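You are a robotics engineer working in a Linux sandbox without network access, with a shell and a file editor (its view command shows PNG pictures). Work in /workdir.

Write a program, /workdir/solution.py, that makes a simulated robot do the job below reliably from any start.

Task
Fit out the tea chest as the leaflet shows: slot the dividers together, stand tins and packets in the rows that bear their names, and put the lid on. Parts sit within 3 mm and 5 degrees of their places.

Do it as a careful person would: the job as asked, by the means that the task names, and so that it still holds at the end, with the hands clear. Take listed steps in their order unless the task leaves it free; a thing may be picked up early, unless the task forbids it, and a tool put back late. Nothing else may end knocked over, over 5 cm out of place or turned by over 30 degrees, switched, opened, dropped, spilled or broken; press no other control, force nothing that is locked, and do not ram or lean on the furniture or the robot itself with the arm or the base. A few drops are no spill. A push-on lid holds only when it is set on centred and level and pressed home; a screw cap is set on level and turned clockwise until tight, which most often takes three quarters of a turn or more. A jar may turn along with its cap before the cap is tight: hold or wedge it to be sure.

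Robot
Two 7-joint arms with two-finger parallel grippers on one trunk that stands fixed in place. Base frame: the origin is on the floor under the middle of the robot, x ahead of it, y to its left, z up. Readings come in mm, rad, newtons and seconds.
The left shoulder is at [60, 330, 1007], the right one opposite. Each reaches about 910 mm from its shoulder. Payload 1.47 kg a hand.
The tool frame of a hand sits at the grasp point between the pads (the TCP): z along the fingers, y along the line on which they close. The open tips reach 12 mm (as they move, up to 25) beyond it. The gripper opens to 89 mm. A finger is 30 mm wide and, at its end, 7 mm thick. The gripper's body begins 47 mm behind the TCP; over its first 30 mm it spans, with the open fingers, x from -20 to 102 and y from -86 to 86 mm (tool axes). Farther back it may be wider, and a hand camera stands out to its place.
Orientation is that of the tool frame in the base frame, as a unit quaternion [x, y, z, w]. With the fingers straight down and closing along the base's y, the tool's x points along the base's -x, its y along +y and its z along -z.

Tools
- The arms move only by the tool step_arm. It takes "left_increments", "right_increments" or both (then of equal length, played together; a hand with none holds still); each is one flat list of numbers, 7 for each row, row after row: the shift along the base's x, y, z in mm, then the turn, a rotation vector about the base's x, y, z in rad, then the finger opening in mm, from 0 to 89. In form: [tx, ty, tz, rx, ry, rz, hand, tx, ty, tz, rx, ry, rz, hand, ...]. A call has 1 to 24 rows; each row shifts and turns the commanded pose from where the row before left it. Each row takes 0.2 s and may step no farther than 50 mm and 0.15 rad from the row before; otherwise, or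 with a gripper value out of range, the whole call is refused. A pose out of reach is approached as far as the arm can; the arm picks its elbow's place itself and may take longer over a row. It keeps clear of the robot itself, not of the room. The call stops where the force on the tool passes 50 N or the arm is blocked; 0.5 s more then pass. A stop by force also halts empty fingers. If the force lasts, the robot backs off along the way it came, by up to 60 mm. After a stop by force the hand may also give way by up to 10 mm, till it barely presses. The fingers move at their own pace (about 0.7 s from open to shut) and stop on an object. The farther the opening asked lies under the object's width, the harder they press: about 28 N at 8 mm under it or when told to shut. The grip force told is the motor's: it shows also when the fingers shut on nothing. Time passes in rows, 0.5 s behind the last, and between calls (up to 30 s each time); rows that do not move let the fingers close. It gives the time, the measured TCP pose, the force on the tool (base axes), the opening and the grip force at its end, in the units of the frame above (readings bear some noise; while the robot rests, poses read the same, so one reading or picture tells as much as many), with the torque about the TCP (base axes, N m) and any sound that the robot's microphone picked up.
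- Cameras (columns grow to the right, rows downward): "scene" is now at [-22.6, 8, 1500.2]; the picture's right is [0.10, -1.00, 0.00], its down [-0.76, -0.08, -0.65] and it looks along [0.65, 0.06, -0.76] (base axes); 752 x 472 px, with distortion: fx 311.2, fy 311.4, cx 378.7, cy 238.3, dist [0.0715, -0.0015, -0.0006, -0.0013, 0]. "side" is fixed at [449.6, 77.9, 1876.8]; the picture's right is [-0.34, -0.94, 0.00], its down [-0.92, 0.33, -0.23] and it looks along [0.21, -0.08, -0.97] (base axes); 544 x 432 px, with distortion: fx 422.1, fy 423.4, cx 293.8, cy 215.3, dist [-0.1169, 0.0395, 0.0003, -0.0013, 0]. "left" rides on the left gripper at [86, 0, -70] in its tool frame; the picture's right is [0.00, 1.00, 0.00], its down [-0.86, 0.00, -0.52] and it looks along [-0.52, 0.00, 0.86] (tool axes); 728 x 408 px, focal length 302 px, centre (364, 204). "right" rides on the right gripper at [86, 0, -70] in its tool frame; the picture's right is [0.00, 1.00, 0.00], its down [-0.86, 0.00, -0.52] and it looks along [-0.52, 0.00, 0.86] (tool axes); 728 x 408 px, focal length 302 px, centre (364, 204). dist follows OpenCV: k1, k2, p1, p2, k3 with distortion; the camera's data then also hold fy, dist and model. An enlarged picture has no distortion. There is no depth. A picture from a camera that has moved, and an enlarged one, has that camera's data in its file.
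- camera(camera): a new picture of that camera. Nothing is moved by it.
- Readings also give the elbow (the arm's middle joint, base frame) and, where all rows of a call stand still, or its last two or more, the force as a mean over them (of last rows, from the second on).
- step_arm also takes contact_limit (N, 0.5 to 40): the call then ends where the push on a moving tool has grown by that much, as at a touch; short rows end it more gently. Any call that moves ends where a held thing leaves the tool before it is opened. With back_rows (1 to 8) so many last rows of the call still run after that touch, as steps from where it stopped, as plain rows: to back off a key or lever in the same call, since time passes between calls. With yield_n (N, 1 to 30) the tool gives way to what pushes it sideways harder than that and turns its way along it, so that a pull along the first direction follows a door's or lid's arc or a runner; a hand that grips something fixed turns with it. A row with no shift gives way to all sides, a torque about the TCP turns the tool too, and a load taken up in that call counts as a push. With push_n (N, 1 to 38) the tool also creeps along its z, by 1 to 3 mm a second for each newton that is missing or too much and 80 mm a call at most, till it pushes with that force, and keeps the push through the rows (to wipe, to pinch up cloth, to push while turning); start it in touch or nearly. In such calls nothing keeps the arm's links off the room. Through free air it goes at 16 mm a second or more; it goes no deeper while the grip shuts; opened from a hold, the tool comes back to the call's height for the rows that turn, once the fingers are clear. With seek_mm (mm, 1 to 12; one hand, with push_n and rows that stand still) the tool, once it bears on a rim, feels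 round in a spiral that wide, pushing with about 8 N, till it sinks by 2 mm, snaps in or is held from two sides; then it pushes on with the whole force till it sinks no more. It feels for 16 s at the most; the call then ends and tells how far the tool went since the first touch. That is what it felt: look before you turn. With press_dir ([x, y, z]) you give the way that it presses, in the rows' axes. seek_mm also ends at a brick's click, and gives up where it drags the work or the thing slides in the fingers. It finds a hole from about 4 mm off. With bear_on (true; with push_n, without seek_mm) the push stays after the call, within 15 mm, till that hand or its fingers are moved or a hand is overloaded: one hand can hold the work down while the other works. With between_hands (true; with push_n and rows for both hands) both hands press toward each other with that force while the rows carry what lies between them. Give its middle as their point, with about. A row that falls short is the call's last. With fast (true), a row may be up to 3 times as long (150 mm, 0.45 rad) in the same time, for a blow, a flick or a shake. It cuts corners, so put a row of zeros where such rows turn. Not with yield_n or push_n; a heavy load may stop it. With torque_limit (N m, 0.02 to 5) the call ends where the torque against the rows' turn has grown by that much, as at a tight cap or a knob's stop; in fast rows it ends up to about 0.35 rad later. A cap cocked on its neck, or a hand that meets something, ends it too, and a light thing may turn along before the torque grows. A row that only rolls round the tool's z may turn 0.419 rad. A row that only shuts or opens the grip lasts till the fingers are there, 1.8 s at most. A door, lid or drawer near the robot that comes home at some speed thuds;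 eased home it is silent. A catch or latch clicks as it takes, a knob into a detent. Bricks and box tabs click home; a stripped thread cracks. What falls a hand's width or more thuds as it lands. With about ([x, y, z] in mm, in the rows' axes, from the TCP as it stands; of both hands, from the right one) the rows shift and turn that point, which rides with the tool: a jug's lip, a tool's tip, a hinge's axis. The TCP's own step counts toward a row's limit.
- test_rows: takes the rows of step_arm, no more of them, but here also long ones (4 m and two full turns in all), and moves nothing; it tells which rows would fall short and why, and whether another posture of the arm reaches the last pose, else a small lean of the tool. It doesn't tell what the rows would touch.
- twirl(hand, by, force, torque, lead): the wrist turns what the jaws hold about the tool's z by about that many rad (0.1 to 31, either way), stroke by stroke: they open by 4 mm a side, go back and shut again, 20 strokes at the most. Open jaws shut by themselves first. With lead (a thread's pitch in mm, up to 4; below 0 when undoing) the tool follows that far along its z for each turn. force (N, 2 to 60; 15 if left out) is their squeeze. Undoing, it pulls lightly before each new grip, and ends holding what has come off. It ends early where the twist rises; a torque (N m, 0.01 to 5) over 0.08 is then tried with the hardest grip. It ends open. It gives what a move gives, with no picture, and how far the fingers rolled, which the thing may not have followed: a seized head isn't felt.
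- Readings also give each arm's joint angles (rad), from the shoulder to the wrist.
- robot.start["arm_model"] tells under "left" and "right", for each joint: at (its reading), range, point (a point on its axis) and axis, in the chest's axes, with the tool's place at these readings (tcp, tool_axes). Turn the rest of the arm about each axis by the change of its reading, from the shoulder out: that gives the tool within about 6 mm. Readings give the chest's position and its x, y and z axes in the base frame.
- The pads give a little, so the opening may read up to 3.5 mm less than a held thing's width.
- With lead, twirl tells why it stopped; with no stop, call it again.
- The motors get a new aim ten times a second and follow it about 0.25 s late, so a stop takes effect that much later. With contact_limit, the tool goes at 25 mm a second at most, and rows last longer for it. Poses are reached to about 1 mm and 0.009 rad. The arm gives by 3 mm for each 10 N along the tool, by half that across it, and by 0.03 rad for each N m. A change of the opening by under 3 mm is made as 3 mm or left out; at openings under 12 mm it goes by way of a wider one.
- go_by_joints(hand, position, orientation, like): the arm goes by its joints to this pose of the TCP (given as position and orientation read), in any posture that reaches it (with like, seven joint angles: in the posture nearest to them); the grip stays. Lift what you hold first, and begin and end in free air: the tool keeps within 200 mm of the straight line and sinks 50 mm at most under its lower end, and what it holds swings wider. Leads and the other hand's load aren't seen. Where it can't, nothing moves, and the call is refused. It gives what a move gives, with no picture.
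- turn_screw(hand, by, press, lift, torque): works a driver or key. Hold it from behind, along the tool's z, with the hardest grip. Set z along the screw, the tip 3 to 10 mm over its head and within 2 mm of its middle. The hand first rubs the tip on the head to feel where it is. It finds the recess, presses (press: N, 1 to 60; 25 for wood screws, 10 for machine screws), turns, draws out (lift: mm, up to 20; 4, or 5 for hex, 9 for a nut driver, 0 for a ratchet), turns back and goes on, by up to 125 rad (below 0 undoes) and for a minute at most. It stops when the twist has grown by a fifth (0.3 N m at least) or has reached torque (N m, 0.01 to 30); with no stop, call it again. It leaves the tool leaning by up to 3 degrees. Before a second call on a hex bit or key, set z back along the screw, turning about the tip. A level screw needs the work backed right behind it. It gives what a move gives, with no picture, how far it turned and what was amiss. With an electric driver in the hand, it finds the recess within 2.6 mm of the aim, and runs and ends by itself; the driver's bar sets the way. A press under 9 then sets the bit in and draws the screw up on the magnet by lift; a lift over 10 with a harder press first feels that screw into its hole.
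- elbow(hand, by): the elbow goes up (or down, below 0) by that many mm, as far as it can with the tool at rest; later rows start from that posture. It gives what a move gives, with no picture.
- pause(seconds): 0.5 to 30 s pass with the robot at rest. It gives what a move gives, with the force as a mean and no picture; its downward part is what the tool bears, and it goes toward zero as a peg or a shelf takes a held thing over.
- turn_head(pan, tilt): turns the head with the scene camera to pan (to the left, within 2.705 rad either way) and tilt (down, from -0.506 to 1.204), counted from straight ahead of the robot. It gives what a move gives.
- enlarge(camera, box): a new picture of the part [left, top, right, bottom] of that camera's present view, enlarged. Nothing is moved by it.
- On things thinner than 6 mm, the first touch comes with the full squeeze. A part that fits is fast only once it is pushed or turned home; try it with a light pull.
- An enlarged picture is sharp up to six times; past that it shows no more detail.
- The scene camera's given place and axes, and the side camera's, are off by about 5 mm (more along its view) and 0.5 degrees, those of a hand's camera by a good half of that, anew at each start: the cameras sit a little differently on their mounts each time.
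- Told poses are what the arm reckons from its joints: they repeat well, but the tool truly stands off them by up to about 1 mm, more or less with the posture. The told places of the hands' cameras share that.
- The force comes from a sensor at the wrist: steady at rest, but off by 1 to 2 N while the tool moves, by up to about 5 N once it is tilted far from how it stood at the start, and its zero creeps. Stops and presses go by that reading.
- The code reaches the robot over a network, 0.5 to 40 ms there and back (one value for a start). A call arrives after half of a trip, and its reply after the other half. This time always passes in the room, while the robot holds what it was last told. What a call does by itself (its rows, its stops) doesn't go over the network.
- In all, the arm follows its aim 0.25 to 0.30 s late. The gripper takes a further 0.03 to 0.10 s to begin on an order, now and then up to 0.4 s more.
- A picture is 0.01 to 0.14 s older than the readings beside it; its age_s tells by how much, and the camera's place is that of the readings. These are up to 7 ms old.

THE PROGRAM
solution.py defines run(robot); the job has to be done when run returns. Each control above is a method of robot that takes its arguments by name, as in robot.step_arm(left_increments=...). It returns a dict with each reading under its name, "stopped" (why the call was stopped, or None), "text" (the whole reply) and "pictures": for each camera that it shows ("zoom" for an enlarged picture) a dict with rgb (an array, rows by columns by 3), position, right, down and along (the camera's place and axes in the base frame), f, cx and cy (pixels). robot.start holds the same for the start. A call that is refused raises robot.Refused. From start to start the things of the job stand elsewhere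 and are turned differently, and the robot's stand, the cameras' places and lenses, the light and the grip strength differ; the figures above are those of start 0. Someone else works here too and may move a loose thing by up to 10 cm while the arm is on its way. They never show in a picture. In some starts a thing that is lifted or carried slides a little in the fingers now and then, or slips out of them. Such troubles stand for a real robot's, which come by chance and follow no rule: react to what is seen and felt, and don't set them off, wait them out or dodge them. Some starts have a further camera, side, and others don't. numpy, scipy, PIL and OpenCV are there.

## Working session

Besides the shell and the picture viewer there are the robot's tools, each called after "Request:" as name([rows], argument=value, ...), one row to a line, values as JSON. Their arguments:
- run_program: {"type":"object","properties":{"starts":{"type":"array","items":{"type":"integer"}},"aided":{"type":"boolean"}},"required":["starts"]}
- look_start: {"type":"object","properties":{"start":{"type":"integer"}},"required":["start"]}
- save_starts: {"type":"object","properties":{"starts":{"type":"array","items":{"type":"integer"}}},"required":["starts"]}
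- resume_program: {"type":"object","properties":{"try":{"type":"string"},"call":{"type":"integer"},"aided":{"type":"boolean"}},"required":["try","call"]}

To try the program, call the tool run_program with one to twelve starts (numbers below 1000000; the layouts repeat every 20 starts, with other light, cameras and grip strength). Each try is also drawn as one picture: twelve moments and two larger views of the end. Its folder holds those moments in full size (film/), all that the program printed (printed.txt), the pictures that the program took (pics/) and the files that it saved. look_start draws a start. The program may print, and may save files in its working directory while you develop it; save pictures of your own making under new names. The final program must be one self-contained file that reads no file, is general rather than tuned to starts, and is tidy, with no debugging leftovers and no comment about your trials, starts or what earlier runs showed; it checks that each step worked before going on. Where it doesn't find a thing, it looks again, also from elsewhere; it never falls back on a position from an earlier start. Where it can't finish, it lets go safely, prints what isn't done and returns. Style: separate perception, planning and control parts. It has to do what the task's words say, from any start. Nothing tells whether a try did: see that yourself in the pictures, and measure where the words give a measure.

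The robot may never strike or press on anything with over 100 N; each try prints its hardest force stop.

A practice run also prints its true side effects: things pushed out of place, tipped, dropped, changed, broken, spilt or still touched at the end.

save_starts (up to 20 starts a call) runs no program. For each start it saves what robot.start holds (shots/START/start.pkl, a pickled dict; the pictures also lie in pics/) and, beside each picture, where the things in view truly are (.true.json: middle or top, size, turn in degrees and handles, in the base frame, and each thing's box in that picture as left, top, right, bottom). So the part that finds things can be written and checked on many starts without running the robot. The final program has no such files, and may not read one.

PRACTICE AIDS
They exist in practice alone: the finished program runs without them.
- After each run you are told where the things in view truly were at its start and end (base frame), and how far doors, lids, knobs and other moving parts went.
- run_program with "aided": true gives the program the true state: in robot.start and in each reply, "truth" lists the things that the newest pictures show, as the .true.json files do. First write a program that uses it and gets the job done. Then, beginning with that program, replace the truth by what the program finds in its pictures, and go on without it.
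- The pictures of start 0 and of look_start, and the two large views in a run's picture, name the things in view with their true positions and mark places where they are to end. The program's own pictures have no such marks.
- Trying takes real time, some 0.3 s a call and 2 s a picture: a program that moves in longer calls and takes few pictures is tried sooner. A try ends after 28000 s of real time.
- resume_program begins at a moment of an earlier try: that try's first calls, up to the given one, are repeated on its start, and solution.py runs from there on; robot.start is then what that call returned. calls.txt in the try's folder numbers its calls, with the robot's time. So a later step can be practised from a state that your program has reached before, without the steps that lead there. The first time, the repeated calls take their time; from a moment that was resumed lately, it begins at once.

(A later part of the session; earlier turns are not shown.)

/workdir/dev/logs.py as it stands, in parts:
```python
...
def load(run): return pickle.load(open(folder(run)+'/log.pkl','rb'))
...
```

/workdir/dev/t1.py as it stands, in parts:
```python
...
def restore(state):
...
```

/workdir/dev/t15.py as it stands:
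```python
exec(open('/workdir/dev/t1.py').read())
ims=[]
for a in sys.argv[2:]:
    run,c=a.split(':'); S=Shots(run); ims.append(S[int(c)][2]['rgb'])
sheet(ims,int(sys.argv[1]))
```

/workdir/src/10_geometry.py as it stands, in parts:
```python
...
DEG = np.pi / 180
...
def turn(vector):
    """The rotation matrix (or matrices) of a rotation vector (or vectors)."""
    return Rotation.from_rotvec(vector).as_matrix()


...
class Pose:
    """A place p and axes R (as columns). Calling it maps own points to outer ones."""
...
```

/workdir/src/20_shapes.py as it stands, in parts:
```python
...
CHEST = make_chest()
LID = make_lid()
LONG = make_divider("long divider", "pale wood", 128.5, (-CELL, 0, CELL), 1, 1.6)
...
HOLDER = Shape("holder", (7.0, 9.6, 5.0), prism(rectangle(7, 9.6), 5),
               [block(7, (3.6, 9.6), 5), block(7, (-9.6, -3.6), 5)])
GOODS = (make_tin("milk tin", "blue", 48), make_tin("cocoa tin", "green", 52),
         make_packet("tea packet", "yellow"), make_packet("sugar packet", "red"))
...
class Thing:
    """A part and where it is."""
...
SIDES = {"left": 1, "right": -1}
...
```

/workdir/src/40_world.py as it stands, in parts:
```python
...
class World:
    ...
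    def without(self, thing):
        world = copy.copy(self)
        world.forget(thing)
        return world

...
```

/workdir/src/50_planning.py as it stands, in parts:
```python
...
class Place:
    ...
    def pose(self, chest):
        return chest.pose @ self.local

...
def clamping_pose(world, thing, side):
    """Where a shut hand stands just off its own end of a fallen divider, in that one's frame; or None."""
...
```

View /workdir/v/a.png

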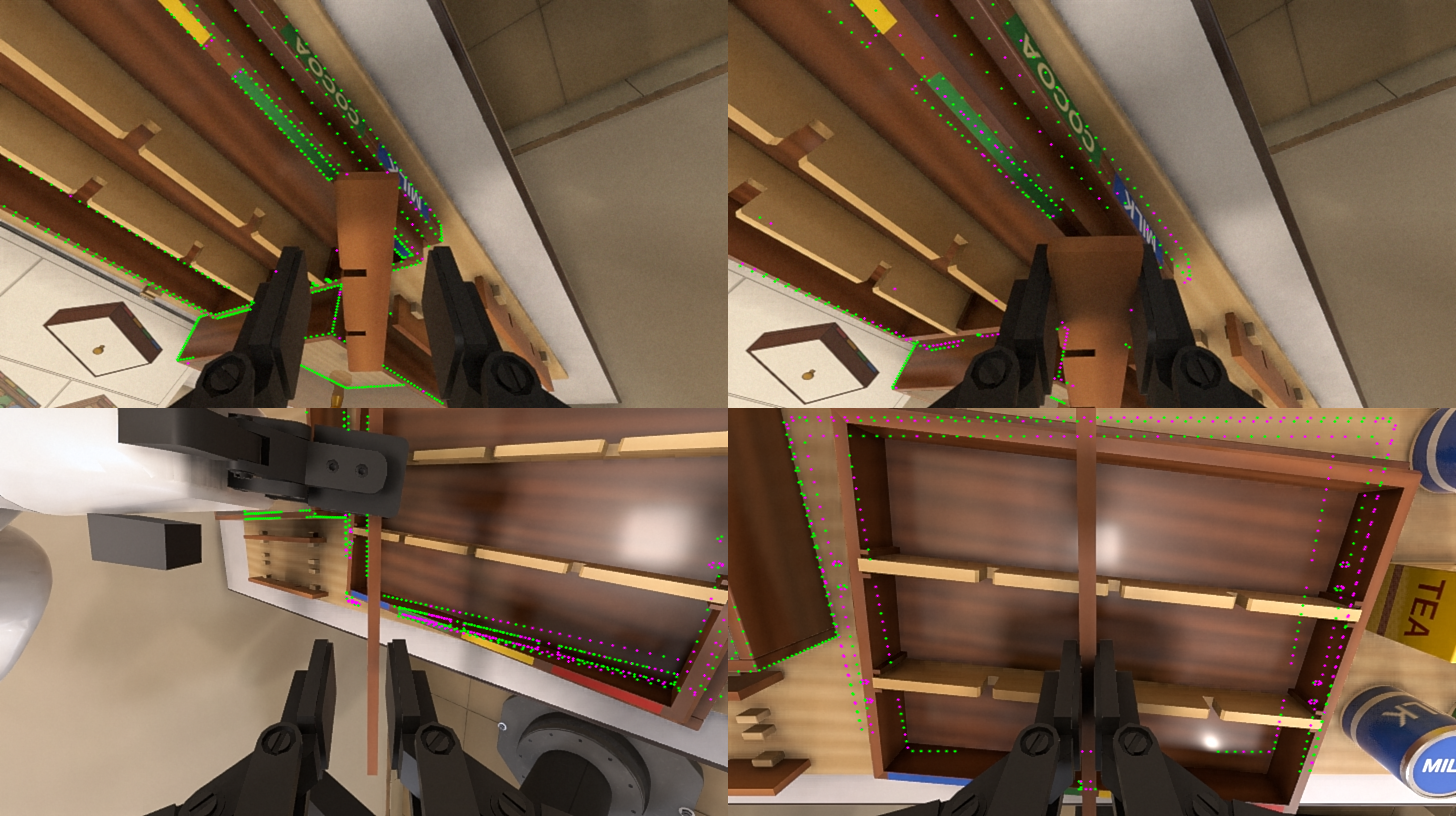

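```bash
cd /workdir && cat > dev/t41.py <<'EOF'
exec(open('/workdir/dev/t1.py').read())
np.set_printoptions(precision=1)
log=load('040_start173'); st=None
for l in log[:111]:
    if not isinstance(l[2],str): st=l[2].get('state',st)
W,m=restore(st)
for t in W.things: print(t.shape.name,t.pose.p,t.pose.z,t.seated, t.shape.half)
EOF
python3 dev/t41.py; grep -n "FOUND\|PLAN\|TROUBLE\|DROP" runs/040_start173/notes.txt | head -20; python3 dev/t15.py 2 040_start173:101 040_start173:105 040_start173:108 040_start173:109 2>&1 | tail -3; sed -n 90,112p runs/040_start173/calls.txt
```

```text
chest [669.2  39.7 728.2] [ 0. -0.  1.] False [112. 145.  34.]
lid [769.9 351.3 728.4] [0. 0. 1.] False [112.  145.   49.5]
long divider [636.2  39.8 750.2] [ 0. -0.  1.] True [128.5   3.   14. ]
short divider [595.2 345.1 742.4] [-0.  0.  1.] False [95.2  3.  14. ]
short divider [558.8 345.  742.4] [0. 0. 1.] False [95.2  3.  14. ]
short divider [630.9 344.9 742.4] [0. 0. 1.] False [95.2  3.  14. ]
milk tin [ 598.9 -160.3  752.4] [-0.  0.  1.] False [23.5 23.5 24. ]
milk tin [ 769.2 -160.7  752.4] [-0.  0.  1.] False [23.5 23.5 24. ]
milk tin [ 683.7 -312.7  752.4] [-0.  0.  1.] False [23.5 23.5 24. ]
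cocoa tin [ 598.7 -236.4  754.4] [-0.  0.  1.] False [23.5 23.5 26. ]
cocoa tin [ 683.4 -388.8  754.4] [-0. -0.  1.] False [23.5 23.5 26. ]
cocoa tin [ 769.  -236.8  754.4] [-0.  0.  1.] False [23.5 23.5 26. ]
tea packet [ 598.  -312.2  753.4] [0. 0. 1.] False [22. 22. 25.]
tea packet [ 683.4 -160.3  753.4] [0. 0. 1.] False [22. 22. 25.]
tea packet [ 768.2 -312.6  753.4] [-0.  0.  1.] False [22. 22. 25.]
sugar packet [ 597.8 -388.2  753.4] [0. 0. 1.] False [22. 22. 25.]
sugar packet [ 768.1 -388.6  753.4] [0. 0. 1.] False [22. 22. 25.]
sugar packet [ 683.3 -236.4  753.4] [0. 0. 1.] False [22. 22. 25.]
holder [819.5 140.8 733.4] [0. 0. 1.] False [7.  9.6 5. ]
holder [819.  -62.2 733.4] [0. 0. 1.] False [7.  9.6 5. ]
holder [859.4 140.7 733.4] [0. 0. 1.] False [7.  9.6 5. ]
holder [859.  -62.3 733.4] [0. 0. 1.] False [7.  9.6 5. ]
holder [595.1 276.9 733.4] [0. 0. 1.] False [7.  9.6 5. ]
holder [595.3 413.3 733.4] [0. 0. 1.] False [7.  9.6 5. ]
holder [558.9 413.2 733.4] [0. 0. 1.] False [7.  9.6 5. ]
holder [558.6 276.8 733.4] [0. 0. 1.] False [7.  9.6 5. ]
holder [631.1 413.1 733.4] [0. 0. 1.] False [7.  9.6 5. ]
holder [630.8 276.7 733.4] [0. 0. 1.] False [7.  9.6 5. ]
70:[25] PLAN long divider [819.2  39.3 742.4] yaw -90.1 up [0. 0.] left cost 23 w 6.0 op 22 toolz [ 33.  -26.  -90.8] -> place [636.1  39.8 750.4] yaw -90.1 up [0. 0.] cpu 30
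125:[77] PLAN long divider [859.2  39.2 742.4] yaw -90.1 up [0. 0.] left cost 35 w 6.0 op 18 toolz [ 51.1 -26.  -81.9] -> place [702.5  39.5 750.3] yaw -90.1 up [ 0. -0.] cpu 34
139:[90] DROPPED long divider row 2 of 8 [773.   45.2 839.4]
140:[90] TROUBLE dropped on purpose
177:[109] FOUND long divider [788.9  44.9 740. ] yaw -90.2 up [-42.1   0.2] | true-est [ 0.1  0.1 -0. ] yaw -90.0 tilt 42
179:[109] TROUBLE no long divider is at hand
214:[124] FOUND long divider [788.9  44.9 740. ] yaw -90.1 up [-42.4   0.1] | true-est [ 0.1  0.1 -0. ] yaw -90.0 tilt 42
216:[124] TROUBLE no long divider is at hand
251:[139] FOUND long divider [789.   44.9 739.9] yaw -90.1 up [-42.2   0.1] | true-est [-0.   0.1  0.1] yaw -90.0 tilt 42
253:[139] TROUBLE no long divider is at hand
288:[154] FOUND long divider [789.   44.9 740. ] yaw -90.1 up [-42.2   0.1] | true-est [-0.   0.1  0. ] yaw -90.0 tilt 42
290:[154] TROUBLE no long divider is at hand
325:[169] FOUND long divider [788.8  44.9 740.2] yaw -90.0 up [-42.4  -0.1] | true-est [ 0.2  0.1 -0.2] yaw -90.0 tilt 42
327:[169] TROUBLE no long divider is at hand
362:[184] FOUND long divider [788.9  44.9 740.1] yaw -90.1 up [-42.3   0.1] | true-est [ 0.1  0.1 -0.1] yaw -90.0 tilt 42
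364:[184] TROUBLE no long divider is at hand
399:[199] FOUND long divider [789.   44.9 740. ] yaw 89.9 up [-42.3   0.1] | true-est [-0.   0.1  0. ] yaw -90.0 tilt 42
401:[199] TROUBLE no long divider is at hand
436:[214] FOUND long divider [788.8  44.9 740. ] yaw -90.1 up [-42.1   0.1] | true-est [ 0.2  0.1 -0. ] yaw -90.0 tilt 42
438:[214] TROUBLE no long divider is at hand
    c,p,st,f=s.at[i]; return i,c,dict(p,rgb=cv2.imread(f)[:,:,::-1].copy()),st
             ~~~~^^^
KeyError: 105
90 143.2 s step_arm
91 144.7 s step_arm
92 147.0 s go_by_joints
93 147.7 s step_arm
94 150.2 s go_by_joints
95 150.2 s enlarge
96 150.3 s enlarge
97 150.3 s enlarge
98 157.3 s go_by_joints
99 157.4 s camera
100 159.2 s go_by_joints
101 159.2 s camera
102 161.1 s go_by_joints
103 162.6 s go_by_joints
104 162.7 s camera
105 164.1 s go_by_joints
106 164.1 s camera
107 165.9 s go_by_joints
108 166.9 s enlarge
109 167.0 s enlarge
110 197.0 s enlarge
111 197.1 s enlarge
112 197.1 s enlarge
```

```bash
cd /workdir && cat src/20_shapes*; sed -n 1,80p src/00_head*
```

```text
# ======================================================================================
# Shapes: the parts of the kit and the robot's own body
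# ======================================================================================

# Colours as (hue in degrees, hue tolerance, least saturation).
COLOURS = {"blue": (222, 24, 0.25), "green": (115, 45, 0.28),
           "yellow": (46, 11, 0.70), "red": (0, 11, 0.58),
           "pale wood": (35, 9, 0.30), "red wood": (18, 9, 0.45)}

BOARD_TINT = np.array([1.32, 1.0, 0.665])     # red, green and blue of the board under the kit

CELL = 66.0                     # pitch of the chest's cells
FLOOR = 8.0                     # heights over the chest's underside
LEDGE = 15.0
RIM = 34.0
INNER = (96.0, 129.0)           # half sizes of the chest's inside
OUTER = (112.0, 145.0)          # half sizes of its base, and of the lid
STRIP = (-99.0, 27.0)           # the rows' colour strips on the front wall: x, half length
ROWS = CELL * np.array([1.5, 0.5, -0.5, -1.5])
KNOB = (70.0, 13.5)             # the head of the lid's knob: height over the lid's foot, radius


def block(x, y, z):
    """A box as its low and high corner. Each side is a range, or a half size."""
    spans = [sorted(s) if np.ndim(s) else (-s, s) for s in (x, y, z)]
    return np.array(spans, float).T


def block_distance(blocks, points):
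    out = np.maximum(blocks[:, None, 0] - points, points - blocks[:, None, 1])
    return (np.linalg.norm(np.maximum(out, 0), axis=2) + np.minimum(out.max(2), 0)).min(0)


def rectangle(hx, hy, cx=0.0, cy=0.0):
    return np.array([(-hx, -hy), (hx, -hy), (hx, hy), (-hx, hy)]) + (cx, cy)


def circle(radius, corners=36):
    angles = np.arange(corners) * 2 * np.pi / corners
    return radius / np.cos(np.pi / corners) * np.column_stack([np.cos(angles), np.sin(angles)])


def outward(outline):
    """The outward normals of the sides of an anticlockwise outline."""
    sides = unit(np.roll(outline, -1, 0) - outline)
    return np.column_stack([sides[:, 1], -sides[:, 0], np.zeros(len(sides))])


def loop(outline, z, face=None, side=1):
    """Edges round an outline at height z, between its sides and a level face.

    An edge is (start, end, normal, other normal, seen only as a silhouette).
    """
    corners = np.column_stack([outline, np.full(len(outline), z)])
    return [(a, b, side * n if side else face, side * n if face is None else face, False)
            for a, b, n in zip(corners, np.roll(corners, -1, 0), outward(outline))]


def uprights(outline, low, high, smooth=False):
    normals = outward(outline)
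    return [(np.array([*c, low]), np.array([*c, high]), n, m, smooth)
            for c, n, m in zip(outline, normals, np.roll(normals, 1, 0))]


def prism(outline, half):
    return loop(outline, half, Z) + loop(outline, -half, -Z) + uprights(outline, -half, half)


def box_surface(box, spacing, share=1.0):
    """Points on the faces of a box, and their normals."""
    middle, half = box.mean(0), (box[1] - box[0]) / 2
    ticks = [np.linspace(-share * h, share * h, int(np.ceil(2 * h / spacing)) + 1) for h in half]
    faces = [(middle + point, side * np.eye(3)[k]) for k in range(3) for side in (-1, 1)
             for point in itertools.product(*ticks[:k], [side * half[k]], *ticks[k + 1:])]
    return tuple(map(np.array, zip(*faces)))


class Shape:
    """A kind of part: points along its edges, solid blocks and, maybe, a coloured skin."""

    def __init__(self, name, half, edges, blocks=None, colour=None, is_round=False):
        self.name, self.half, self.colour, self.is_round = name, np.array(half), colour, is_round
        self.blocks = np.array([block(*half)] if blocks is None else blocks)
        self.hull, self.convex = self.blocks, blocks is None
        self.radius = length(self.half)
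        self.corners = np.array(list(itertools.product(
            *zip(self.blocks[:, 0].min(0), self.blocks[:, 1].max(0)))))
        self.core = np.concatenate([box_surface(box.mean(0) + 0.65 * (box - box.mean(0)), 12)[0]
                                    for box in self.blocks])
        rows = []
        for start, end, normal, other, smooth in edges:
            size = length(end - start)
            count = max(1, round(size / (10 if smooth else np.clip(size / 35, 2.5, 6.0))))
            rows += [(start + (end - start) * (i + 0.5) / count, unit(end - start),
                      normal, other, smooth) for i in range(count)]
        rows = [rows[i] for i in np.random.default_rng(0).permutation(len(rows))]
        self.points, self.along, self.normal, self.other, self.smooth = map(np.array, zip(*rows))
        if is_round:
            ring = np.column_stack([unit(circle(1, 12)), np.zeros(12)])
            self.skin = np.concatenate([ring * 23 + h * half[2] * Z for h in (-0.3, 0.45, 0.75)]
                                       + [ring * r + half[2] * Z for r in (11, 17)])
            self.skin_normal = np.concatenate([ring] * 3 + [np.tile(Z, (24, 1))])
        elif colour:
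            self.skin, self.skin_normal = box_surface(block(*half), 16, 0.75)


def make_chest():
    ix, iy = INNER
    edges = (loop(rectangle(ix, iy), RIM, Z, -1) + loop(rectangle(ix, iy), FLOOR, None, -1)
             + loop(rectangle(ix + 6, iy + 6), RIM, Z) + loop(rectangle(ix + 8, iy + 8), RIM - 2, Z)
             + loop(rectangle(ix + 8, iy + 8), LEDGE) + loop(rectangle(*OUTER), LEDGE, Z)
             + loop(rectangle(*OUTER), 0) + uprights(rectangle(*OUTER), 0, LEDGE))
    blocks = [block(*OUTER, (0, FLOOR))]
    guides = []
    for side in (-1, 1):
        for width, top in ((6, RIM), (8, RIM - 2), (16, LEDGE)):
            blocks += [block((side * ix, side * (ix + width)), iy + width, (0, top)),
                       block(ix + width, (side * iy, side * (iy + width)), (0, top))]
        for x in (-39, -27, 27, 39):
            edges += loop(rectangle(1, 2, x, side * (iy - 2)), RIM, Z, 0)
            guides.append(block((x - 1, x + 1), (side * (iy - 4), side * iy), (0, RIM)))
    for y in ROWS:
        edges += loop(rectangle(3, STRIP[1], STRIP[0], y), RIM, Z, 0)
    chest = Shape("chest", (*OUTER, RIM), edges, blocks)
    chest.hull = np.array(blocks + guides)
    return chest


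def make_lid():
    ox, oy = OUTER
    top, wall = 49.5, 7.0
    edges = (loop(rectangle(ox, oy), top, Z) + loop(rectangle(ox - wall, oy - wall), top, Z, -1)
             + loop(rectangle(ox, oy), 0) + loop(rectangle(ox - wall, oy - wall), 0, None, -1)
             + uprights(rectangle(ox, oy), 0, top))
    blocks = [block(KNOB[1], KNOB[1], (KNOB[0] - 5, KNOB[0] + 5))]
    for side in (-1, 1):
        blocks += [block((side * (ox - wall), side * ox), oy, (0, top)),
                   block(ox, (side * (oy - wall), side * oy), (0, top))]
    lid = Shape("lid", (ox, oy, top), edges, blocks)
    lid.hull = np.array(blocks + [block(ox, oy, (top - 3, top))])      # with its clear pane
    return lid


def make_divider(name, colour, half_length, slots, slot_side, flare):
    """A board along x, 6 thick and 28 high, slotted half way from its upper or lower side."""
    half_slot, half_height = 3.4, 14.0
    outline = [(-half_length, half_height), (-half_length, -half_height)]
    for x in slots:
        notch = [(half_slot + flare, -half_height), (half_slot, 2 * flare - half_height)]
        notch = notch[:2 if flare else 1] + [(half_slot, 0)]
        outline += [(x - u, v) for u, v in notch] + [(x + u, v) for u, v in notch[::-1]]
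    outline += [(half_length, -half_height), (half_length, half_height)]
    stand = turn(-slot_side * np.pi / 2 * X)
    edges = [(*(stand @ v for v in edge[:4]), False) for edge in prism(np.array(outline), 3.0)]
    ends = [-half_length, *(x + s * half_slot for x in slots for s in (-1, 1)), half_length]
    blocks = [block(half_length, 3, (0, -slot_side * half_height))]
    blocks += [block(span, 3, half_height) for span in zip(ends[::2], ends[1::2])]
    return Shape(name, (half_length, 3.0, half_height), edges, blocks, colour)


def band(outline, half_height):
    """The edges of the printed band near the foot of a tin or packet."""
    return loop(outline, -0.64 * half_height) + loop(outline, -0.44 * half_height)


def make_tin(name, colour, height):
    top, rim, body = height / 2, circle(23.4), circle(23.0)
    edges = (loop(rim, top - 0.5, Z) + loop(circle(19.9), top, Z, 0) + loop(rim, 0.7 - top, -Z)
             + uprights(body, -top, top, smooth=True) + band(body, top))
    return Shape(name, (23.5, 23.5, top), edges, colour=colour, is_round=True)


def make_packet(name, colour):
    edges = prism(rectangle(21.7, 21.7), 24.7) + band(rectangle(22, 22), 25)
    return Shape(name, (22.0, 22.0, 25.0), edges, colour=colour)


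CHEST = make_chest()
LID = make_lid()
LONG = make_divider("long divider", "pale wood", 128.5, (-CELL, 0, CELL), 1, 1.6)
SHORT = make_divider("short divider", "red wood", 95.2, (-CELL / 2, CELL / 2), -1, 0)
HOLDER = Shape("holder", (7.0, 9.6, 5.0), prism(rectangle(7, 9.6), 5),
               [block(7, (3.6, 9.6), 5), block(7, (-9.6, -3.6), 5)])
GOODS = (make_tin("milk tin", "blue", 48), make_tin("cocoa tin", "green", 52),
         make_packet("tea packet", "yellow"), make_packet("sugar packet", "red"))
DIVIDERS = (LONG, SHORT)
KIT = {LID: 1, LONG: 2, SHORT: 3, **dict.fromkeys(GOODS, 3)}


class Thing:
    """A part and where it is."""

    def __init__(self, shape, pose):
        self.shape, self.pose = shape, pose
        self.held = False               # in a hand
        self.seated = False             # slotted home, and so a part of the chest

    @property
    def solid(self):
        return self.pose, self.shape.blocks

    @property
    def corners(self):
        return self.pose(self.shape.corners)

    @property
    def lowest(self):
        return self.pose(self.shape.points)[:, 2].min()

    def distance(self, points):
        """From each point to the thing; below zero inside it."""
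        local = self.pose.local(points)
        if self.shape.is_round:
            local = np.column_stack([np.hypot(*local.T[:2]), 0 * local[:, 1], local[:, 2]])
        return block_distance(self.shape.hull, local)


SIDES = {"left": 1, "right": -1}
SHOULDER = {side: np.array([60.0, 330.0 * sign, 1007.0]) for side, sign in SIDES.items()}
FLANGE = 247.0                  # how far behind the TCP the wrist begins
EYE = Pose((86.4, 0.0, -70.4), axes_from((-0.518, 0, 0.855), Y))    # hand camera, tool frame


def fingertip(opening):
    """How far the finger tips reach beyond the TCP."""
    return float(np.sqrt(55.0 ** 2 - (opening / 2 - 8.6) ** 2) - 29.9)


def hand_blocks(opening):
    """Fingers, gripper body, camera and wrist, in the tool frame."""
    tip, gap = fingertip(opening), opening / 2
    blocks = [block(20, 58 + 0.63 * gap, (-77, -47)), block(42, 64, (-250, -77)),
              block((70, 104), 20, (-104, -56)), block((-72, 80), 25, (-175, -104))]
    finger = ((15, 7, tip - 41, 0), (9, 13, tip - 41, 8), (16, 19, -47, 39),
              (12, 31, -47, 45), (12, 55 - gap / 4, -47, 54))
    for side in (-1, 1):
        blocks += [block(half, (side * gap, side * (gap + out)), (back, tip - front))
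                   for half, out, back, front in finger]
    return np.array(blocks)


def arm_solids(side, tool, opening, elbow):
    """The hand and, roughly, the links of an arm as solids."""
    flange = tool((0, 0, -FLANGE))
    wrist = flange + 76 * unit(np.cross(tool.z, np.cross(SHOULDER[side] - flange, tool.z)))
    solids = [(tool, hand_blocks(opening))]
    for a, b, width in ((SHOULDER[side], elbow, 55), (elbow, wrist, 58), (wrist, flange, 48)):
        link = Pose((a + b) / 2, axes_from(b - a, np.cross(b - a, Z) + 1e-3 * Y))
        solids.append((link, block(width, width, length(b - a) / 2 + 35)[None]))
    return solids

"""Fit out the tea chest: two long and three short dividers, twelve tins and packets, the lid.

Parts of this file: geometry, shapes, perception, planning, control, looking, skills, and the job.
Lengths are in mm, forces in N, angles in rad unless a name or a comment says degrees.
"""
import contextlib
import copy
import functools
import itertools

import cv2
import numpy as np
from scipy.spatial.transform import Rotation
```

```bash
cd /workdir && cat >> dev/t41.py <<'EOF'
t=Thing(LONG,Pose((788.9,44.9,740.),turn(-42.1*DEG*Y)@turn(-np.pi/2*Z))); W.things.append(t)
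print(t.pose.z, W.table)
for side in SIDES:
    t0=time.time(); c=clamping_pose(W,t,side); print(side, c and pp(t.pose@c), time.time()-t0)
for o in W.things:
    if o.shape in (LID,HOLDER,CHEST) or (o.shape in GOODS and o.pose.p[0]>700):
        print(o.shape.name,o.pose.p,[bool(clamping_pose(W.without(o),t,s)) for s in SIDES])
EOF
python3 dev/t41.py | tail -22; grep -n "def astray" -A14 src/40_world*; grep -n "def without" -A8 src/40_world*
```

```text
holder [558.6 276.8 733.4] [0. 0. 1.] False [7.  9.6 5. ]
holder [631.1 413.1 733.4] [0. 0. 1.] False [7.  9.6 5. ]
holder [630.8 276.7 733.4] [0. 0. 1.] False [7.  9.6 5. ]
[-0.7  0.   0.7] 728.3765244116321
left None 2.669349193572998
right None 2.077226161956787
chest [669.2  39.7 728.2] [False, True]
lid [769.9 351.3 728.4] [True, False]
milk tin [ 769.2 -160.7  752.4] [False, False]
cocoa tin [ 769.  -236.8  754.4] [False, False]
tea packet [ 768.2 -312.6  753.4] [False, False]
sugar packet [ 768.1 -388.6  753.4] [False, False]
holder [819.5 140.8 733.4] [False, False]
holder [819.  -62.2 733.4] [False, False]
holder [859.4 140.7 733.4] [False, False]
holder [859.  -62.3 733.4] [False, False]
holder [595.1 276.9 733.4] [False, False]
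holder [595.3 413.3 733.4] [False, False]
holder [558.9 413.2 733.4] [False, False]
holder [558.6 276.8 733.4] [False, False]
holder [631.1 413.1 733.4] [False, False]
holder [630.8 276.7 733.4] [False, False]
208:    def astray(self, thing):
209-        """Whether a thing is anywhere but upright on the table."""
210-        return self.in_chest(thing) or not self.level(thing)
211-
212-    def uncovered(self):
213-        return any(not self.astray(lid) for lid in self.of_kind(LID))
214-
215-    def forget(self, thing):
216-        self.things = self.besides(thing)
217-
218-    def without(self, thing):
219-        world = copy.copy(self)
220-        world.forget(thing)
221-        return world
222-
218:    def without(self, thing):
219-        world = copy.copy(self)
220-        world.forget(thing)
221-        return world
222-
223-    def score(self, views, thing):
224-        return Scorer(views, thing.shape, self.besides(thing)).of(thing.pose)
225-
226-    def shows(self, views, thing):
```

```bash
cd /workdir && ./mk final && cp solution.py final_v2.py && grep -n -i "purpose\|pickle\|open(\|truth\|debug" solution.py; python3 -c "import ast;ast.parse(open('solution.py').read())"
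```

```text
2432 solution.py
```

Request:
run_program(starts=[210,211,212,213,214,215,216,217,218,219], aided=false)

```text
start 210: the program ran to its end; ended at 883 s after 533 calls; force stops 0; side effects: none; picture: runs/041_start210/film.png
truly, at the start (base frame, mm): milk tin middle [769.0, -160.0, 752.0], turned -90.0 degrees; milk tin middle [684.0, -312.0, 752.0], turned -90.0 degrees; milk tin middle [599.0, -160.0, 752.0], turned -90.0 degrees; cocoa tin middle [769.0, -236.0, 754.0], turned -90.0 degrees; cocoa tin middle [684.0, -388.0, 754.0], turned -90.0 degrees; cocoa tin middle [599.0, -236.0, 754.0], turned -90.0 degrees; tea packet middle [769.0, -312.0, 753.0], turned -90.0 degrees; tea packet middle [684.0, -160.0, 753.0], turned -90.0 degrees; tea packet middle [599.0, -312.0, 753.0], turned -90.0 degrees; sugar packet middle [769.0, -388.0, 753.0], turned -90.0 degrees; sugar packet middle [684.0, -236.0, 753.0], turned -90.0 degrees; sugar packet middle [599.0, -388.0, 753.0], turned -90.0 degrees; long divider middle [819.0, 40.0, 742.0], turned -90.0 degrees; long divider middle [859.0, 40.0, 742.0], turned -90.0 degrees; short divider middle [558.0, 345.0, 742.0], turned -90.0 degrees; short divider middle [594.0, 345.0, 742.0], turned -90.0 degrees
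truly, at the end (base frame, mm): milk tin middle [671.0, 139.0, 760.0], turned -88.0 degrees; milk tin middle [604.0, 139.0, 760.0], turned -90.0 degrees; milk tin middle [736.0, 138.0, 760.0], turned -90.0 degrees; cocoa tin middle [736.0, 72.0, 762.0], turned -90.0 degrees; cocoa tin middle [604.0, 72.0, 762.0], turned -90.0 degrees; cocoa tin middle [670.0, 73.0, 762.0], turned -90.0 degrees; tea packet middle [603.0, 7.0, 761.0], turned -90.0 degrees; tea packet middle [735.0, 6.0, 761.0], turned -90.0 degrees; tea packet middle [670.0, 6.0, 761.0], turned -90.0 degrees; sugar packet middle [603.0, -60.0, 761.0], turned -90.0 degrees; sugar packet middle [736.0, -59.0, 761.0], turned -90.0 degrees; sugar packet middle [670.0, -59.0, 761.0], turned -90.0 degrees; long divider middle [637.0, 39.0, 750.0], turned -90.0 degrees; long divider middle [703.0, 39.0, 750.0], turned -90.0 degrees; short divider middle [670.0, 39.0, 750.0], turned -180.0 degrees; short divider middle [669.0, -27.0, 750.0], turned 180.0 degrees
Looking again: the long divider slipped out of the fingers.
The tea chest is fitted out.

start 211: the program ran to its end; ended at 956 s after 566 calls; force stops 0; side effects: none; picture: runs/041_start211/film.png
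truly, at the start (base frame, mm): milk tin middle [769.0, -160.0, 752.0], turned -90.0 degrees; milk tin middle [684.0, -312.0, 752.0], turned -90.0 degrees; milk tin middle [599.0, -160.0, 752.0], turned -90.0 degrees; cocoa tin middle [769.0, -236.0, 754.0], turned -90.0 degrees; cocoa tin middle [684.0, -388.0, 754.0], turned -90.0 degrees; cocoa tin middle [599.0, -236.0, 754.0], turned -90.0 degrees; tea packet middle [769.0, -312.0, 753.0], turned -90.0 degrees; tea packet middle [684.0, -160.0, 753.0], turned -90.0 degrees; tea packet middle [599.0, -312.0, 753.0], turned -90.0 degrees; sugar packet middle [769.0, -388.0, 753.0], turned -90.0 degrees; sugar packet middle [684.0, -236.0, 753.0], turned -90.0 degrees; sugar packet middle [599.0, -388.0, 753.0], turned -90.0 degrees; long divider middle [819.0, 40.0, 742.0], turned -90.0 degrees; long divider middle [859.0, 40.0, 742.0], turned -90.0 degrees; short divider middle [558.0, 345.0, 742.0], turned -90.0 degrees; short divider middle [594.0, 345.0, 742.0], turned -90.0 degrees
truly, at the end (base frame, mm): milk tin middle [604.0, 138.0, 760.0], turned -90.0 degrees; milk tin middle [670.0, 139.0, 760.0], turned -90.0 degrees; milk tin middle [736.0, 138.0, 760.0], turned -90.0 degrees; cocoa tin middle [735.0, 73.0, 762.0], turned -90.0 degrees; cocoa tin middle [604.0, 73.0, 762.0], turned -90.0 degrees; cocoa tin middle [669.0, 73.0, 762.0], turned -90.0 degrees; tea packet middle [605.0, 7.0, 761.0], turned -90.0 degrees; tea packet middle [736.0, 6.0, 761.0], turned -90.0 degrees; tea packet middle [669.0, 7.0, 761.0], turned -90.0 degrees; sugar packet middle [604.0, -59.0, 761.0], turned -90.0 degrees; sugar packet middle [735.0, -59.0, 761.0], turned -90.0 degrees; sugar packet middle [670.0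, -59.0, 761.0], turned -90.0 degrees; long divider middle [637.0, 40.0, 750.0], turned -90.0 degrees; long divider middle [703.0, 40.0, 750.0], turned -90.0 degrees; short divider middle [670.0, 39.0, 750.0], turned 180.0 degrees; short divider middle [670.0, -26.0, 750.0], turned -180.0 degrees
Looking again: the milk tin slipped out of the fingers.
Looking again: the milk tin is not where it was.
Looking again: the tea packet slipped out of the fingers.
The tea chest is fitted out.

start 212: the program ran to its end; ended at 800 s after 507 calls; force stops 0; side effects: none; picture: runs/041_start212/film.png
truly, at the start (base frame, mm): milk tin middle [769.0, -160.0, 752.0], turned -90.0 degrees; milk tin middle [684.0, -312.0, 752.0], turned -90.0 degrees; milk tin middle [599.0, -160.0, 752.0], turned -90.0 degrees; cocoa tin middle [769.0, -236.0, 754.0], turned -90.0 degrees; cocoa tin middle [684.0, -388.0, 754.0], turned -90.0 degrees; cocoa tin middle [599.0, -236.0, 754.0], turned -90.0 degrees; tea packet middle [769.0, -312.0, 753.0], turned -90.0 degrees; tea packet middle [684.0, -160.0, 753.0], turned -90.0 degrees; tea packet middle [599.0, -312.0, 753.0], turned -90.0 degrees; sugar packet middle [769.0, -388.0, 753.0], turned -90.0 degrees; sugar packet middle [684.0, -236.0, 753.0], turned -90.0 degrees; sugar packet middle [599.0, -388.0, 753.0], turned -90.0 degrees; long divider middle [819.0, 40.0, 742.0], turned -90.0 degrees; long divider middle [859.0, 40.0, 742.0], turned -90.0 degrees; short divider middle [558.0, 345.0, 742.0], turned -90.0 degrees; short divider middle [594.0, 345.0, 742.0], turned -90.0 degrees
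truly, at the end (base frame, mm): milk tin middle [670.0, 139.0, 760.0], turned -90.0 degrees; milk tin middle [603.0, 139.0, 760.0], turned -90.0 degrees; milk tin middle [736.0, 139.0, 760.0], turned -90.0 degrees; cocoa tin middle [737.0, 74.0, 762.0], turned -90.0 degrees; cocoa tin middle [604.0, 73.0, 762.0], turned -89.0 degrees; cocoa tin middle [669.0, 73.0, 762.0], turned -90.0 degrees; tea packet middle [604.0, 7.0, 761.0], turned -90.0 degrees; tea packet middle [736.0, 7.0, 761.0], turned -90.0 degrees; tea packet middle [670.0, 7.0, 761.0], turned -90.0 degrees; sugar packet middle [603.0, -60.0, 761.0], turned -90.0 degrees; sugar packet middle [736.0, -59.0, 761.0], turned -90.0 degrees; sugar packet middle [670.0, -59.0, 761.0], turned -90.0 degrees; long divider middle [636.0, 40.0, 750.0], turned -90.0 degrees; long divider middle [702.0, 40.0, 750.0], turned -90.0 degrees; short divider middle [670.0, 39.0, 750.0], turned -180.0 degrees; short divider middle [670.0, -26.0, 750.0], turned -180.0 degrees
The tea chest is fitted out.

start 213: the program ran to its end; ended at 806 s after 491 calls; force stops 0; side effects: none; picture: runs/041_start213/film.png
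truly, at the start (base frame, mm): milk tin middle [769.0, -160.0, 752.0], turned -90.0 degrees; milk tin middle [684.0, -312.0, 752.0], turned -90.0 degrees; milk tin middle [599.0, -160.0, 752.0], turned -90.0 degrees; cocoa tin middle [769.0, -236.0, 754.0], turned -90.0 degrees; cocoa tin middle [684.0, -388.0, 754.0], turned -90.0 degrees; cocoa tin middle [599.0, -236.0, 754.0], turned -90.0 degrees; tea packet middle [769.0, -312.0, 753.0], turned -90.0 degrees; tea packet middle [684.0, -160.0, 753.0], turned -90.0 degrees; tea packet middle [599.0, -312.0, 753.0], turned -90.0 degrees; sugar packet middle [769.0, -388.0, 753.0], turned -90.0 degrees; sugar packet middle [684.0, -236.0, 753.0], turned -90.0 degrees; sugar packet middle [599.0, -388.0, 753.0], turned -90.0 degrees; long divider middle [819.0, 40.0, 742.0], turned -90.0 degrees; long divider middle [859.0, 40.0, 742.0], turned -90.0 degrees; short divider middle [558.0, 345.0, 742.0], turned -90.0 degrees; short divider middle [594.0, 345.0, 742.0], turned -90.0 degrees
truly, at the end (base frame, mm): milk tin middle [670.0, 138.0, 760.0], turned -90.0 degrees; milk tin middle [604.0, 139.0, 760.0], turned -89.0 degrees; milk tin middle [736.0, 138.0, 760.0], turned -91.0 degrees; cocoa tin middle [737.0, 72.0, 762.0], turned -91.0 degrees; cocoa tin middle [604.0, 73.0, 762.0], turned -91.0 degrees; cocoa tin middle [670.0, 73.0, 762.0], turned -90.0 degrees; tea packet middle [604.0, 6.0, 761.0], turned -90.0 degrees; tea packet middle [735.0, 6.0, 761.0], turned -90.0 degrees; tea packet middle [670.0, 7.0, 761.0], turned -90.0 degrees; sugar packet middle [603.0, -59.0, 761.0], turned -91.0 degrees; sugar packet middle [735.0, -60.0, 761.0], turned -90.0 degrees; sugar packet middle [669.0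, -59.0, 761.0], turned -90.0 degrees; long divider middle [637.0, 39.0, 750.0], turned -90.0 degrees; long divider middle [703.0, 39.0, 750.0], turned -90.0 degrees; short divider middle [670.0, 39.0, 750.0], turned -180.0 degrees; short divider middle [669.0, -26.0, 750.0], turned 180.0 degrees
The tea chest is fitted out.

start 214: the program ran to its end; ended at 793 s after 496 calls; force stops 0; side effects: none; picture: runs/041_start214/film.png
truly, at the start (base frame, mm): milk tin middle [769.0, -160.0, 752.0], turned -90.0 degrees; milk tin middle [684.0, -312.0, 752.0], turned -90.0 degrees; milk tin middle [599.0, -160.0, 752.0], turned -90.0 degrees; cocoa tin middle [769.0, -236.0, 754.0], turned -90.0 degrees; cocoa tin middle [684.0, -388.0, 754.0], turned -90.0 degrees; cocoa tin middle [599.0, -236.0, 754.0], turned -90.0 degrees; tea packet middle [769.0, -312.0, 753.0], turned -90.0 degrees; tea packet middle [684.0, -160.0, 753.0], turned -90.0 degrees; tea packet middle [599.0, -312.0, 753.0], turned -90.0 degrees; sugar packet middle [769.0, -388.0, 753.0], turned -90.0 degrees; sugar packet middle [684.0, -236.0, 753.0], turned -90.0 degrees; sugar packet middle [599.0, -388.0, 753.0], turned -90.0 degrees; long divider middle [819.0, 40.0, 742.0], turned -90.0 degrees; long divider middle [859.0, 40.0, 742.0], turned -90.0 degrees; short divider middle [558.0, 345.0, 742.0], turned -90.0 degrees; short divider middle [594.0, 345.0, 742.0], turned -90.0 degrees
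truly, at the end (base frame, mm): milk tin middle [671.0, 139.0, 760.0], turned -89.0 degrees; milk tin middle [604.0, 139.0, 760.0], turned -90.0 degrees; milk tin middle [737.0, 139.0, 760.0], turned -90.0 degrees; cocoa tin middle [736.0, 73.0, 762.0], turned -90.0 degrees; cocoa tin middle [604.0, 73.0, 762.0], turned -90.0 degrees; cocoa tin middle [670.0, 73.0, 762.0], turned -90.0 degrees; tea packet middle [604.0, 7.0, 761.0], turned -90.0 degrees; tea packet middle [736.0, 7.0, 761.0], turned -90.0 degrees; tea packet middle [670.0, 6.0, 761.0], turned -90.0 degrees; sugar packet middle [604.0, -60.0, 761.0], turned -90.0 degrees; sugar packet middle [736.0, -59.0, 761.0], turned -90.0 degrees; sugar packet middle [670.0, -60.0, 761.0], turned -90.0 degrees; long divider middle [637.0, 40.0, 750.0], turned -90.0 degrees; long divider middle [703.0, 40.0, 750.0], turned -90.0 degrees; short divider middle [670.0, 40.0, 750.0], turned 180.0 degrees; short divider middle [670.0, -26.0, 750.0], turned 180.0 degrees
The tea chest is fitted out.

start 215: the program ran to its end; ended at 816 s after 513 calls; force stops 0; side effects: none; picture: runs/041_start215/film.png
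truly, at the start (base frame, mm): milk tin middle [769.0, -160.0, 752.0], turned -90.0 degrees; milk tin middle [684.0, -312.0, 752.0], turned -90.0 degrees; milk tin middle [599.0, -160.0, 752.0], turned -90.0 degrees; cocoa tin middle [769.0, -236.0, 754.0], turned -90.0 degrees; cocoa tin middle [684.0, -388.0, 754.0], turned -90.0 degrees; cocoa tin middle [599.0, -236.0, 754.0], turned -90.0 degrees; tea packet middle [769.0, -312.0, 753.0], turned -90.0 degrees; tea packet middle [684.0, -160.0, 753.0], turned -90.0 degrees; tea packet middle [599.0, -312.0, 753.0], turned -90.0 degrees; sugar packet middle [769.0, -388.0, 753.0], turned -90.0 degrees; sugar packet middle [684.0, -236.0, 753.0], turned -90.0 degrees; sugar packet middle [599.0, -388.0, 753.0], turned -90.0 degrees; long divider middle [819.0, 40.0, 742.0], turned -90.0 degrees; long divider middle [859.0, 40.0, 742.0], turned -90.0 degrees; short divider middle [558.0, 345.0, 742.0], turned -90.0 degrees; short divider middle [594.0, 345.0, 742.0], turned -90.0 degrees
truly, at the end (base frame, mm): milk tin middle [669.0, 138.0, 760.0], turned -89.0 degrees; milk tin middle [604.0, 139.0, 760.0], turned -90.0 degrees; milk tin middle [736.0, 139.0, 760.0], turned -90.0 degrees; cocoa tin middle [737.0, 73.0, 762.0], turned -90.0 degrees; cocoa tin middle [603.0, 73.0, 762.0], turned -90.0 degrees; cocoa tin middle [669.0, 73.0, 762.0], turned -90.0 degrees; tea packet middle [603.0, 7.0, 761.0], turned -90.0 degrees; tea packet middle [736.0, 7.0, 761.0], turned -90.0 degrees; tea packet middle [670.0, 7.0, 761.0], turned -90.0 degrees; sugar packet middle [604.0, -60.0, 761.0], turned -90.0 degrees; sugar packet middle [735.0, -59.0, 761.0], turned -90.0 degrees; sugar packet middle [669.0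, -59.0, 761.0], turned -90.0 degrees; long divider middle [637.0, 40.0, 750.0], turned -90.0 degrees; long divider middle [703.0, 40.0, 750.0], turned -90.0 degrees; short divider middle [670.0, 40.0, 750.0], turned -180.0 degrees; short divider middle [669.0, -26.0, 750.0], turned 180.0 degrees
The tea chest is fitted out.

start 216: the program ran to its end; ended at 804 s after 499 calls; force stops 0; side effects: none; picture: runs/041_start216/film.png
truly, at the start (base frame, mm): milk tin middle [769.0, -160.0, 752.0], turned -90.0 degrees; milk tin middle [684.0, -312.0, 752.0], turned -90.0 degrees; milk tin middle [599.0, -160.0, 752.0], turned -90.0 degrees; cocoa tin middle [769.0, -236.0, 754.0], turned -90.0 degrees; cocoa tin middle [684.0, -388.0, 754.0], turned -90.0 degrees; cocoa tin middle [599.0, -236.0, 754.0], turned -90.0 degrees; tea packet middle [769.0, -312.0, 753.0], turned -90.0 degrees; tea packet middle [684.0, -160.0, 753.0], turned -90.0 degrees; tea packet middle [599.0, -312.0, 753.0], turned -90.0 degrees; sugar packet middle [769.0, -388.0, 753.0], turned -90.0 degrees; sugar packet middle [684.0, -236.0, 753.0], turned -90.0 degrees; sugar packet middle [599.0, -388.0, 753.0], turned -90.0 degrees; long divider middle [819.0, 40.0, 742.0], turned -90.0 degrees; long divider middle [859.0, 40.0, 742.0], turned -90.0 degrees; short divider middle [558.0, 345.0, 742.0], turned -90.0 degrees; short divider middle [594.0, 345.0, 742.0], turned -90.0 degrees
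truly, at the end (base frame, mm): milk tin middle [670.0, 139.0, 760.0], turned -90.0 degrees; milk tin middle [604.0, 139.0, 760.0], turned -90.0 degrees; milk tin middle [736.0, 139.0, 760.0], turned -90.0 degrees; cocoa tin middle [736.0, 73.0, 762.0], turned -90.0 degrees; cocoa tin middle [603.0, 73.0, 762.0], turned -90.0 degrees; cocoa tin middle [670.0, 73.0, 762.0], turned -89.0 degrees; tea packet middle [604.0, 7.0, 761.0], turned -90.0 degrees; tea packet middle [737.0, 8.0, 761.0], turned -90.0 degrees; tea packet middle [670.0, 8.0, 761.0], turned -91.0 degrees; sugar packet middle [604.0, -59.0, 761.0], turned -91.0 degrees; sugar packet middle [736.0, -59.0, 761.0], turned -90.0 degrees; sugar packet middle [670.0, -59.0, 761.0], turned -90.0 degrees; long divider middle [637.0, 40.0, 750.0], turned -90.0 degrees; long divider middle [703.0, 39.0, 750.0], turned -90.0 degrees; short divider middle [670.0, 39.0, 750.0], turned 179.0 degrees; short divider middle [670.0, -27.0, 750.0], turned 179.0 degrees
The tea chest is fitted out.

start 217: the program ran to its end; ended at 826 s after 504 calls; force stops 0; side effects: none; picture: runs/041_start217/film.png
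truly, at the start (base frame, mm): milk tin middle [769.0, -160.0, 752.0], turned -90.0 degrees; milk tin middle [684.0, -312.0, 752.0], turned -90.0 degrees; milk tin middle [599.0, -160.0, 752.0], turned -90.0 degrees; cocoa tin middle [769.0, -236.0, 754.0], turned -90.0 degrees; cocoa tin middle [684.0, -388.0, 754.0], turned -90.0 degrees; cocoa tin middle [599.0, -236.0, 754.0], turned -90.0 degrees; tea packet middle [769.0, -312.0, 753.0], turned -90.0 degrees; tea packet middle [684.0, -160.0, 753.0], turned -90.0 degrees; tea packet middle [599.0, -312.0, 753.0], turned -90.0 degrees; sugar packet middle [769.0, -388.0, 753.0], turned -90.0 degrees; sugar packet middle [684.0, -236.0, 753.0], turned -90.0 degrees; sugar packet middle [599.0, -388.0, 753.0], turned -90.0 degrees; long divider middle [819.0, 40.0, 742.0], turned -90.0 degrees; long divider middle [859.0, 40.0, 742.0], turned -90.0 degrees; short divider middle [558.0, 345.0, 742.0], turned -90.0 degrees; short divider middle [594.0, 345.0, 742.0], turned -90.0 degrees
truly, at the end (base frame, mm): milk tin middle [669.0, 139.0, 760.0], turned -90.0 degrees; milk tin middle [603.0, 139.0, 760.0], turned -90.0 degrees; milk tin middle [735.0, 138.0, 760.0], turned -90.0 degrees; cocoa tin middle [736.0, 73.0, 762.0], turned -90.0 degrees; cocoa tin middle [604.0, 73.0, 762.0], turned -91.0 degrees; cocoa tin middle [670.0, 73.0, 762.0], turned -90.0 degrees; tea packet middle [603.0, 7.0, 761.0], turned -90.0 degrees; tea packet middle [736.0, 7.0, 761.0], turned -90.0 degrees; tea packet middle [670.0, 7.0, 761.0], turned -90.0 degrees; sugar packet middle [603.0, -59.0, 761.0], turned -90.0 degrees; sugar packet middle [736.0, -59.0, 761.0], turned -90.0 degrees; sugar packet middle [669.0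, -59.0, 761.0], turned -90.0 degrees; long divider middle [637.0, 39.0, 750.0], turned -90.0 degrees; long divider middle [703.0, 39.0, 750.0], turned -90.0 degrees; short divider middle [670.0, 39.0, 750.0], turned -180.0 degrees; short divider middle [670.0, -26.0, 750.0], turned 180.0 degrees
The tea chest is fitted out.

start 218: the program ran to its end; ended at 793 s after 489 calls; force stops 0; side effects: none; picture: runs/041_start218/film.png
truly, at the start (base frame, mm): milk tin middle [769.0, -160.0, 752.0], turned -90.0 degrees; milk tin middle [684.0, -312.0, 752.0], turned -90.0 degrees; milk tin middle [599.0, -160.0, 752.0], turned -90.0 degrees; cocoa tin middle [769.0, -236.0, 754.0], turned -90.0 degrees; cocoa tin middle [684.0, -388.0, 754.0], turned -90.0 degrees; cocoa tin middle [599.0, -236.0, 754.0], turned -90.0 degrees; tea packet middle [769.0, -312.0, 753.0], turned -90.0 degrees; tea packet middle [684.0, -160.0, 753.0], turned -90.0 degrees; tea packet middle [599.0, -312.0, 753.0], turned -90.0 degrees; sugar packet middle [769.0, -388.0, 753.0], turned -90.0 degrees; sugar packet middle [684.0, -236.0, 753.0], turned -90.0 degrees; sugar packet middle [599.0, -388.0, 753.0], turned -90.0 degrees; long divider middle [819.0, 40.0, 742.0], turned -90.0 degrees; long divider middle [859.0, 40.0, 742.0], turned -90.0 degrees; short divider middle [558.0, 345.0, 742.0], turned -90.0 degrees; short divider middle [594.0, 345.0, 742.0], turned -90.0 degrees
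truly, at the end (base frame, mm): milk tin middle [670.0, 139.0, 760.0], turned -90.0 degrees; milk tin middle [604.0, 138.0, 760.0], turned -90.0 degrees; milk tin middle [737.0, 139.0, 760.0], turned -90.0 degrees; cocoa tin middle [737.0, 73.0, 762.0], turned -89.0 degrees; cocoa tin middle [603.0, 73.0, 762.0], turned -90.0 degrees; cocoa tin middle [670.0, 73.0, 762.0], turned -90.0 degrees; tea packet middle [605.0, 7.0, 761.0], turned -90.0 degrees; tea packet middle [736.0, 7.0, 761.0], turned -90.0 degrees; tea packet middle [670.0, 7.0, 761.0], turned -90.0 degrees; sugar packet middle [604.0, -60.0, 761.0], turned -90.0 degrees; sugar packet middle [735.0, -59.0, 761.0], turned -91.0 degrees; sugar packet middle [670.0, -59.0, 761.0], turned -90.0 degrees; long divider middle [637.0, 40.0, 750.0], turned -90.0 degrees; long divider middle [703.0, 40.0, 750.0], turned -90.0 degrees; short divider middle [670.0, 40.0, 750.0], turned 179.0 degrees; short divider middle [670.0, -26.0, 750.0], turned -180.0 degrees
The tea chest is fitted out.

start 219: the program ran to its end; ended at 837 s after 524 calls; force stops 0; side effects: none; picture: runs/041_start219/film.png
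truly, at the start (base frame, mm): milk tin middle [769.0, -160.0, 752.0], turned -90.0 degrees; milk tin middle [684.0, -312.0, 752.0], turned -90.0 degrees; milk tin middle [599.0, -160.0, 752.0], turned -90.0 degrees; cocoa tin middle [769.0, -236.0, 754.0], turned -90.0 degrees; cocoa tin middle [684.0, -388.0, 754.0], turned -90.0 degrees; cocoa tin middle [599.0, -236.0, 754.0], turned -90.0 degrees; tea packet middle [769.0, -312.0, 753.0], turned -90.0 degrees; tea packet middle [684.0, -160.0, 753.0], turned -90.0 degrees; tea packet middle [599.0, -312.0, 753.0], turned -90.0 degrees; sugar packet middle [769.0, -388.0, 753.0], turned -90.0 degrees; sugar packet middle [684.0, -236.0, 753.0], turned -90.0 degrees; sugar packet middle [599.0, -388.0, 753.0], turned -90.0 degrees; long divider middle [819.0, 40.0, 742.0], turned -90.0 degrees; long divider middle [859.0, 40.0, 742.0], turned -90.0 degrees; short divider middle [558.0, 345.0, 742.0], turned -90.0 degrees; short divider middle [594.0, 345.0, 742.0], turned -90.0 degrees
truly, at the end (base frame, mm): milk tin middle [669.0, 139.0, 760.0], turned -89.0 degrees; milk tin middle [604.0, 140.0, 760.0], turned -90.0 degrees; milk tin middle [735.0, 139.0, 760.0], turned -90.0 degrees; cocoa tin middle [735.0, 73.0, 762.0], turned -89.0 degrees; cocoa tin middle [604.0, 74.0, 762.0], turned -90.0 degrees; cocoa tin middle [670.0, 74.0, 762.0], turned -90.0 degrees; tea packet middle [604.0, 7.0, 761.0], turned -90.0 degrees; tea packet middle [735.0, 7.0, 761.0], turned -90.0 degrees; tea packet middle [670.0, 6.0, 761.0], turned -90.0 degrees; sugar packet middle [603.0, -60.0, 761.0], turned -90.0 degrees; sugar packet middle [735.0, -59.0, 761.0], turned -90.0 degrees; sugar packet middle [670.0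, -60.0, 761.0], turned -90.0 degrees; long divider middle [637.0, 40.0, 750.0], turned -90.0 degrees; long divider middle [703.0, 40.0, 750.0], turned -90.0 degrees; short divider middle [670.0, 40.0, 750.0], turned -180.0 degrees; short divider middle [670.0, -27.0, 750.0], turned -180.0 degrees
The tea chest is fitted out.
```

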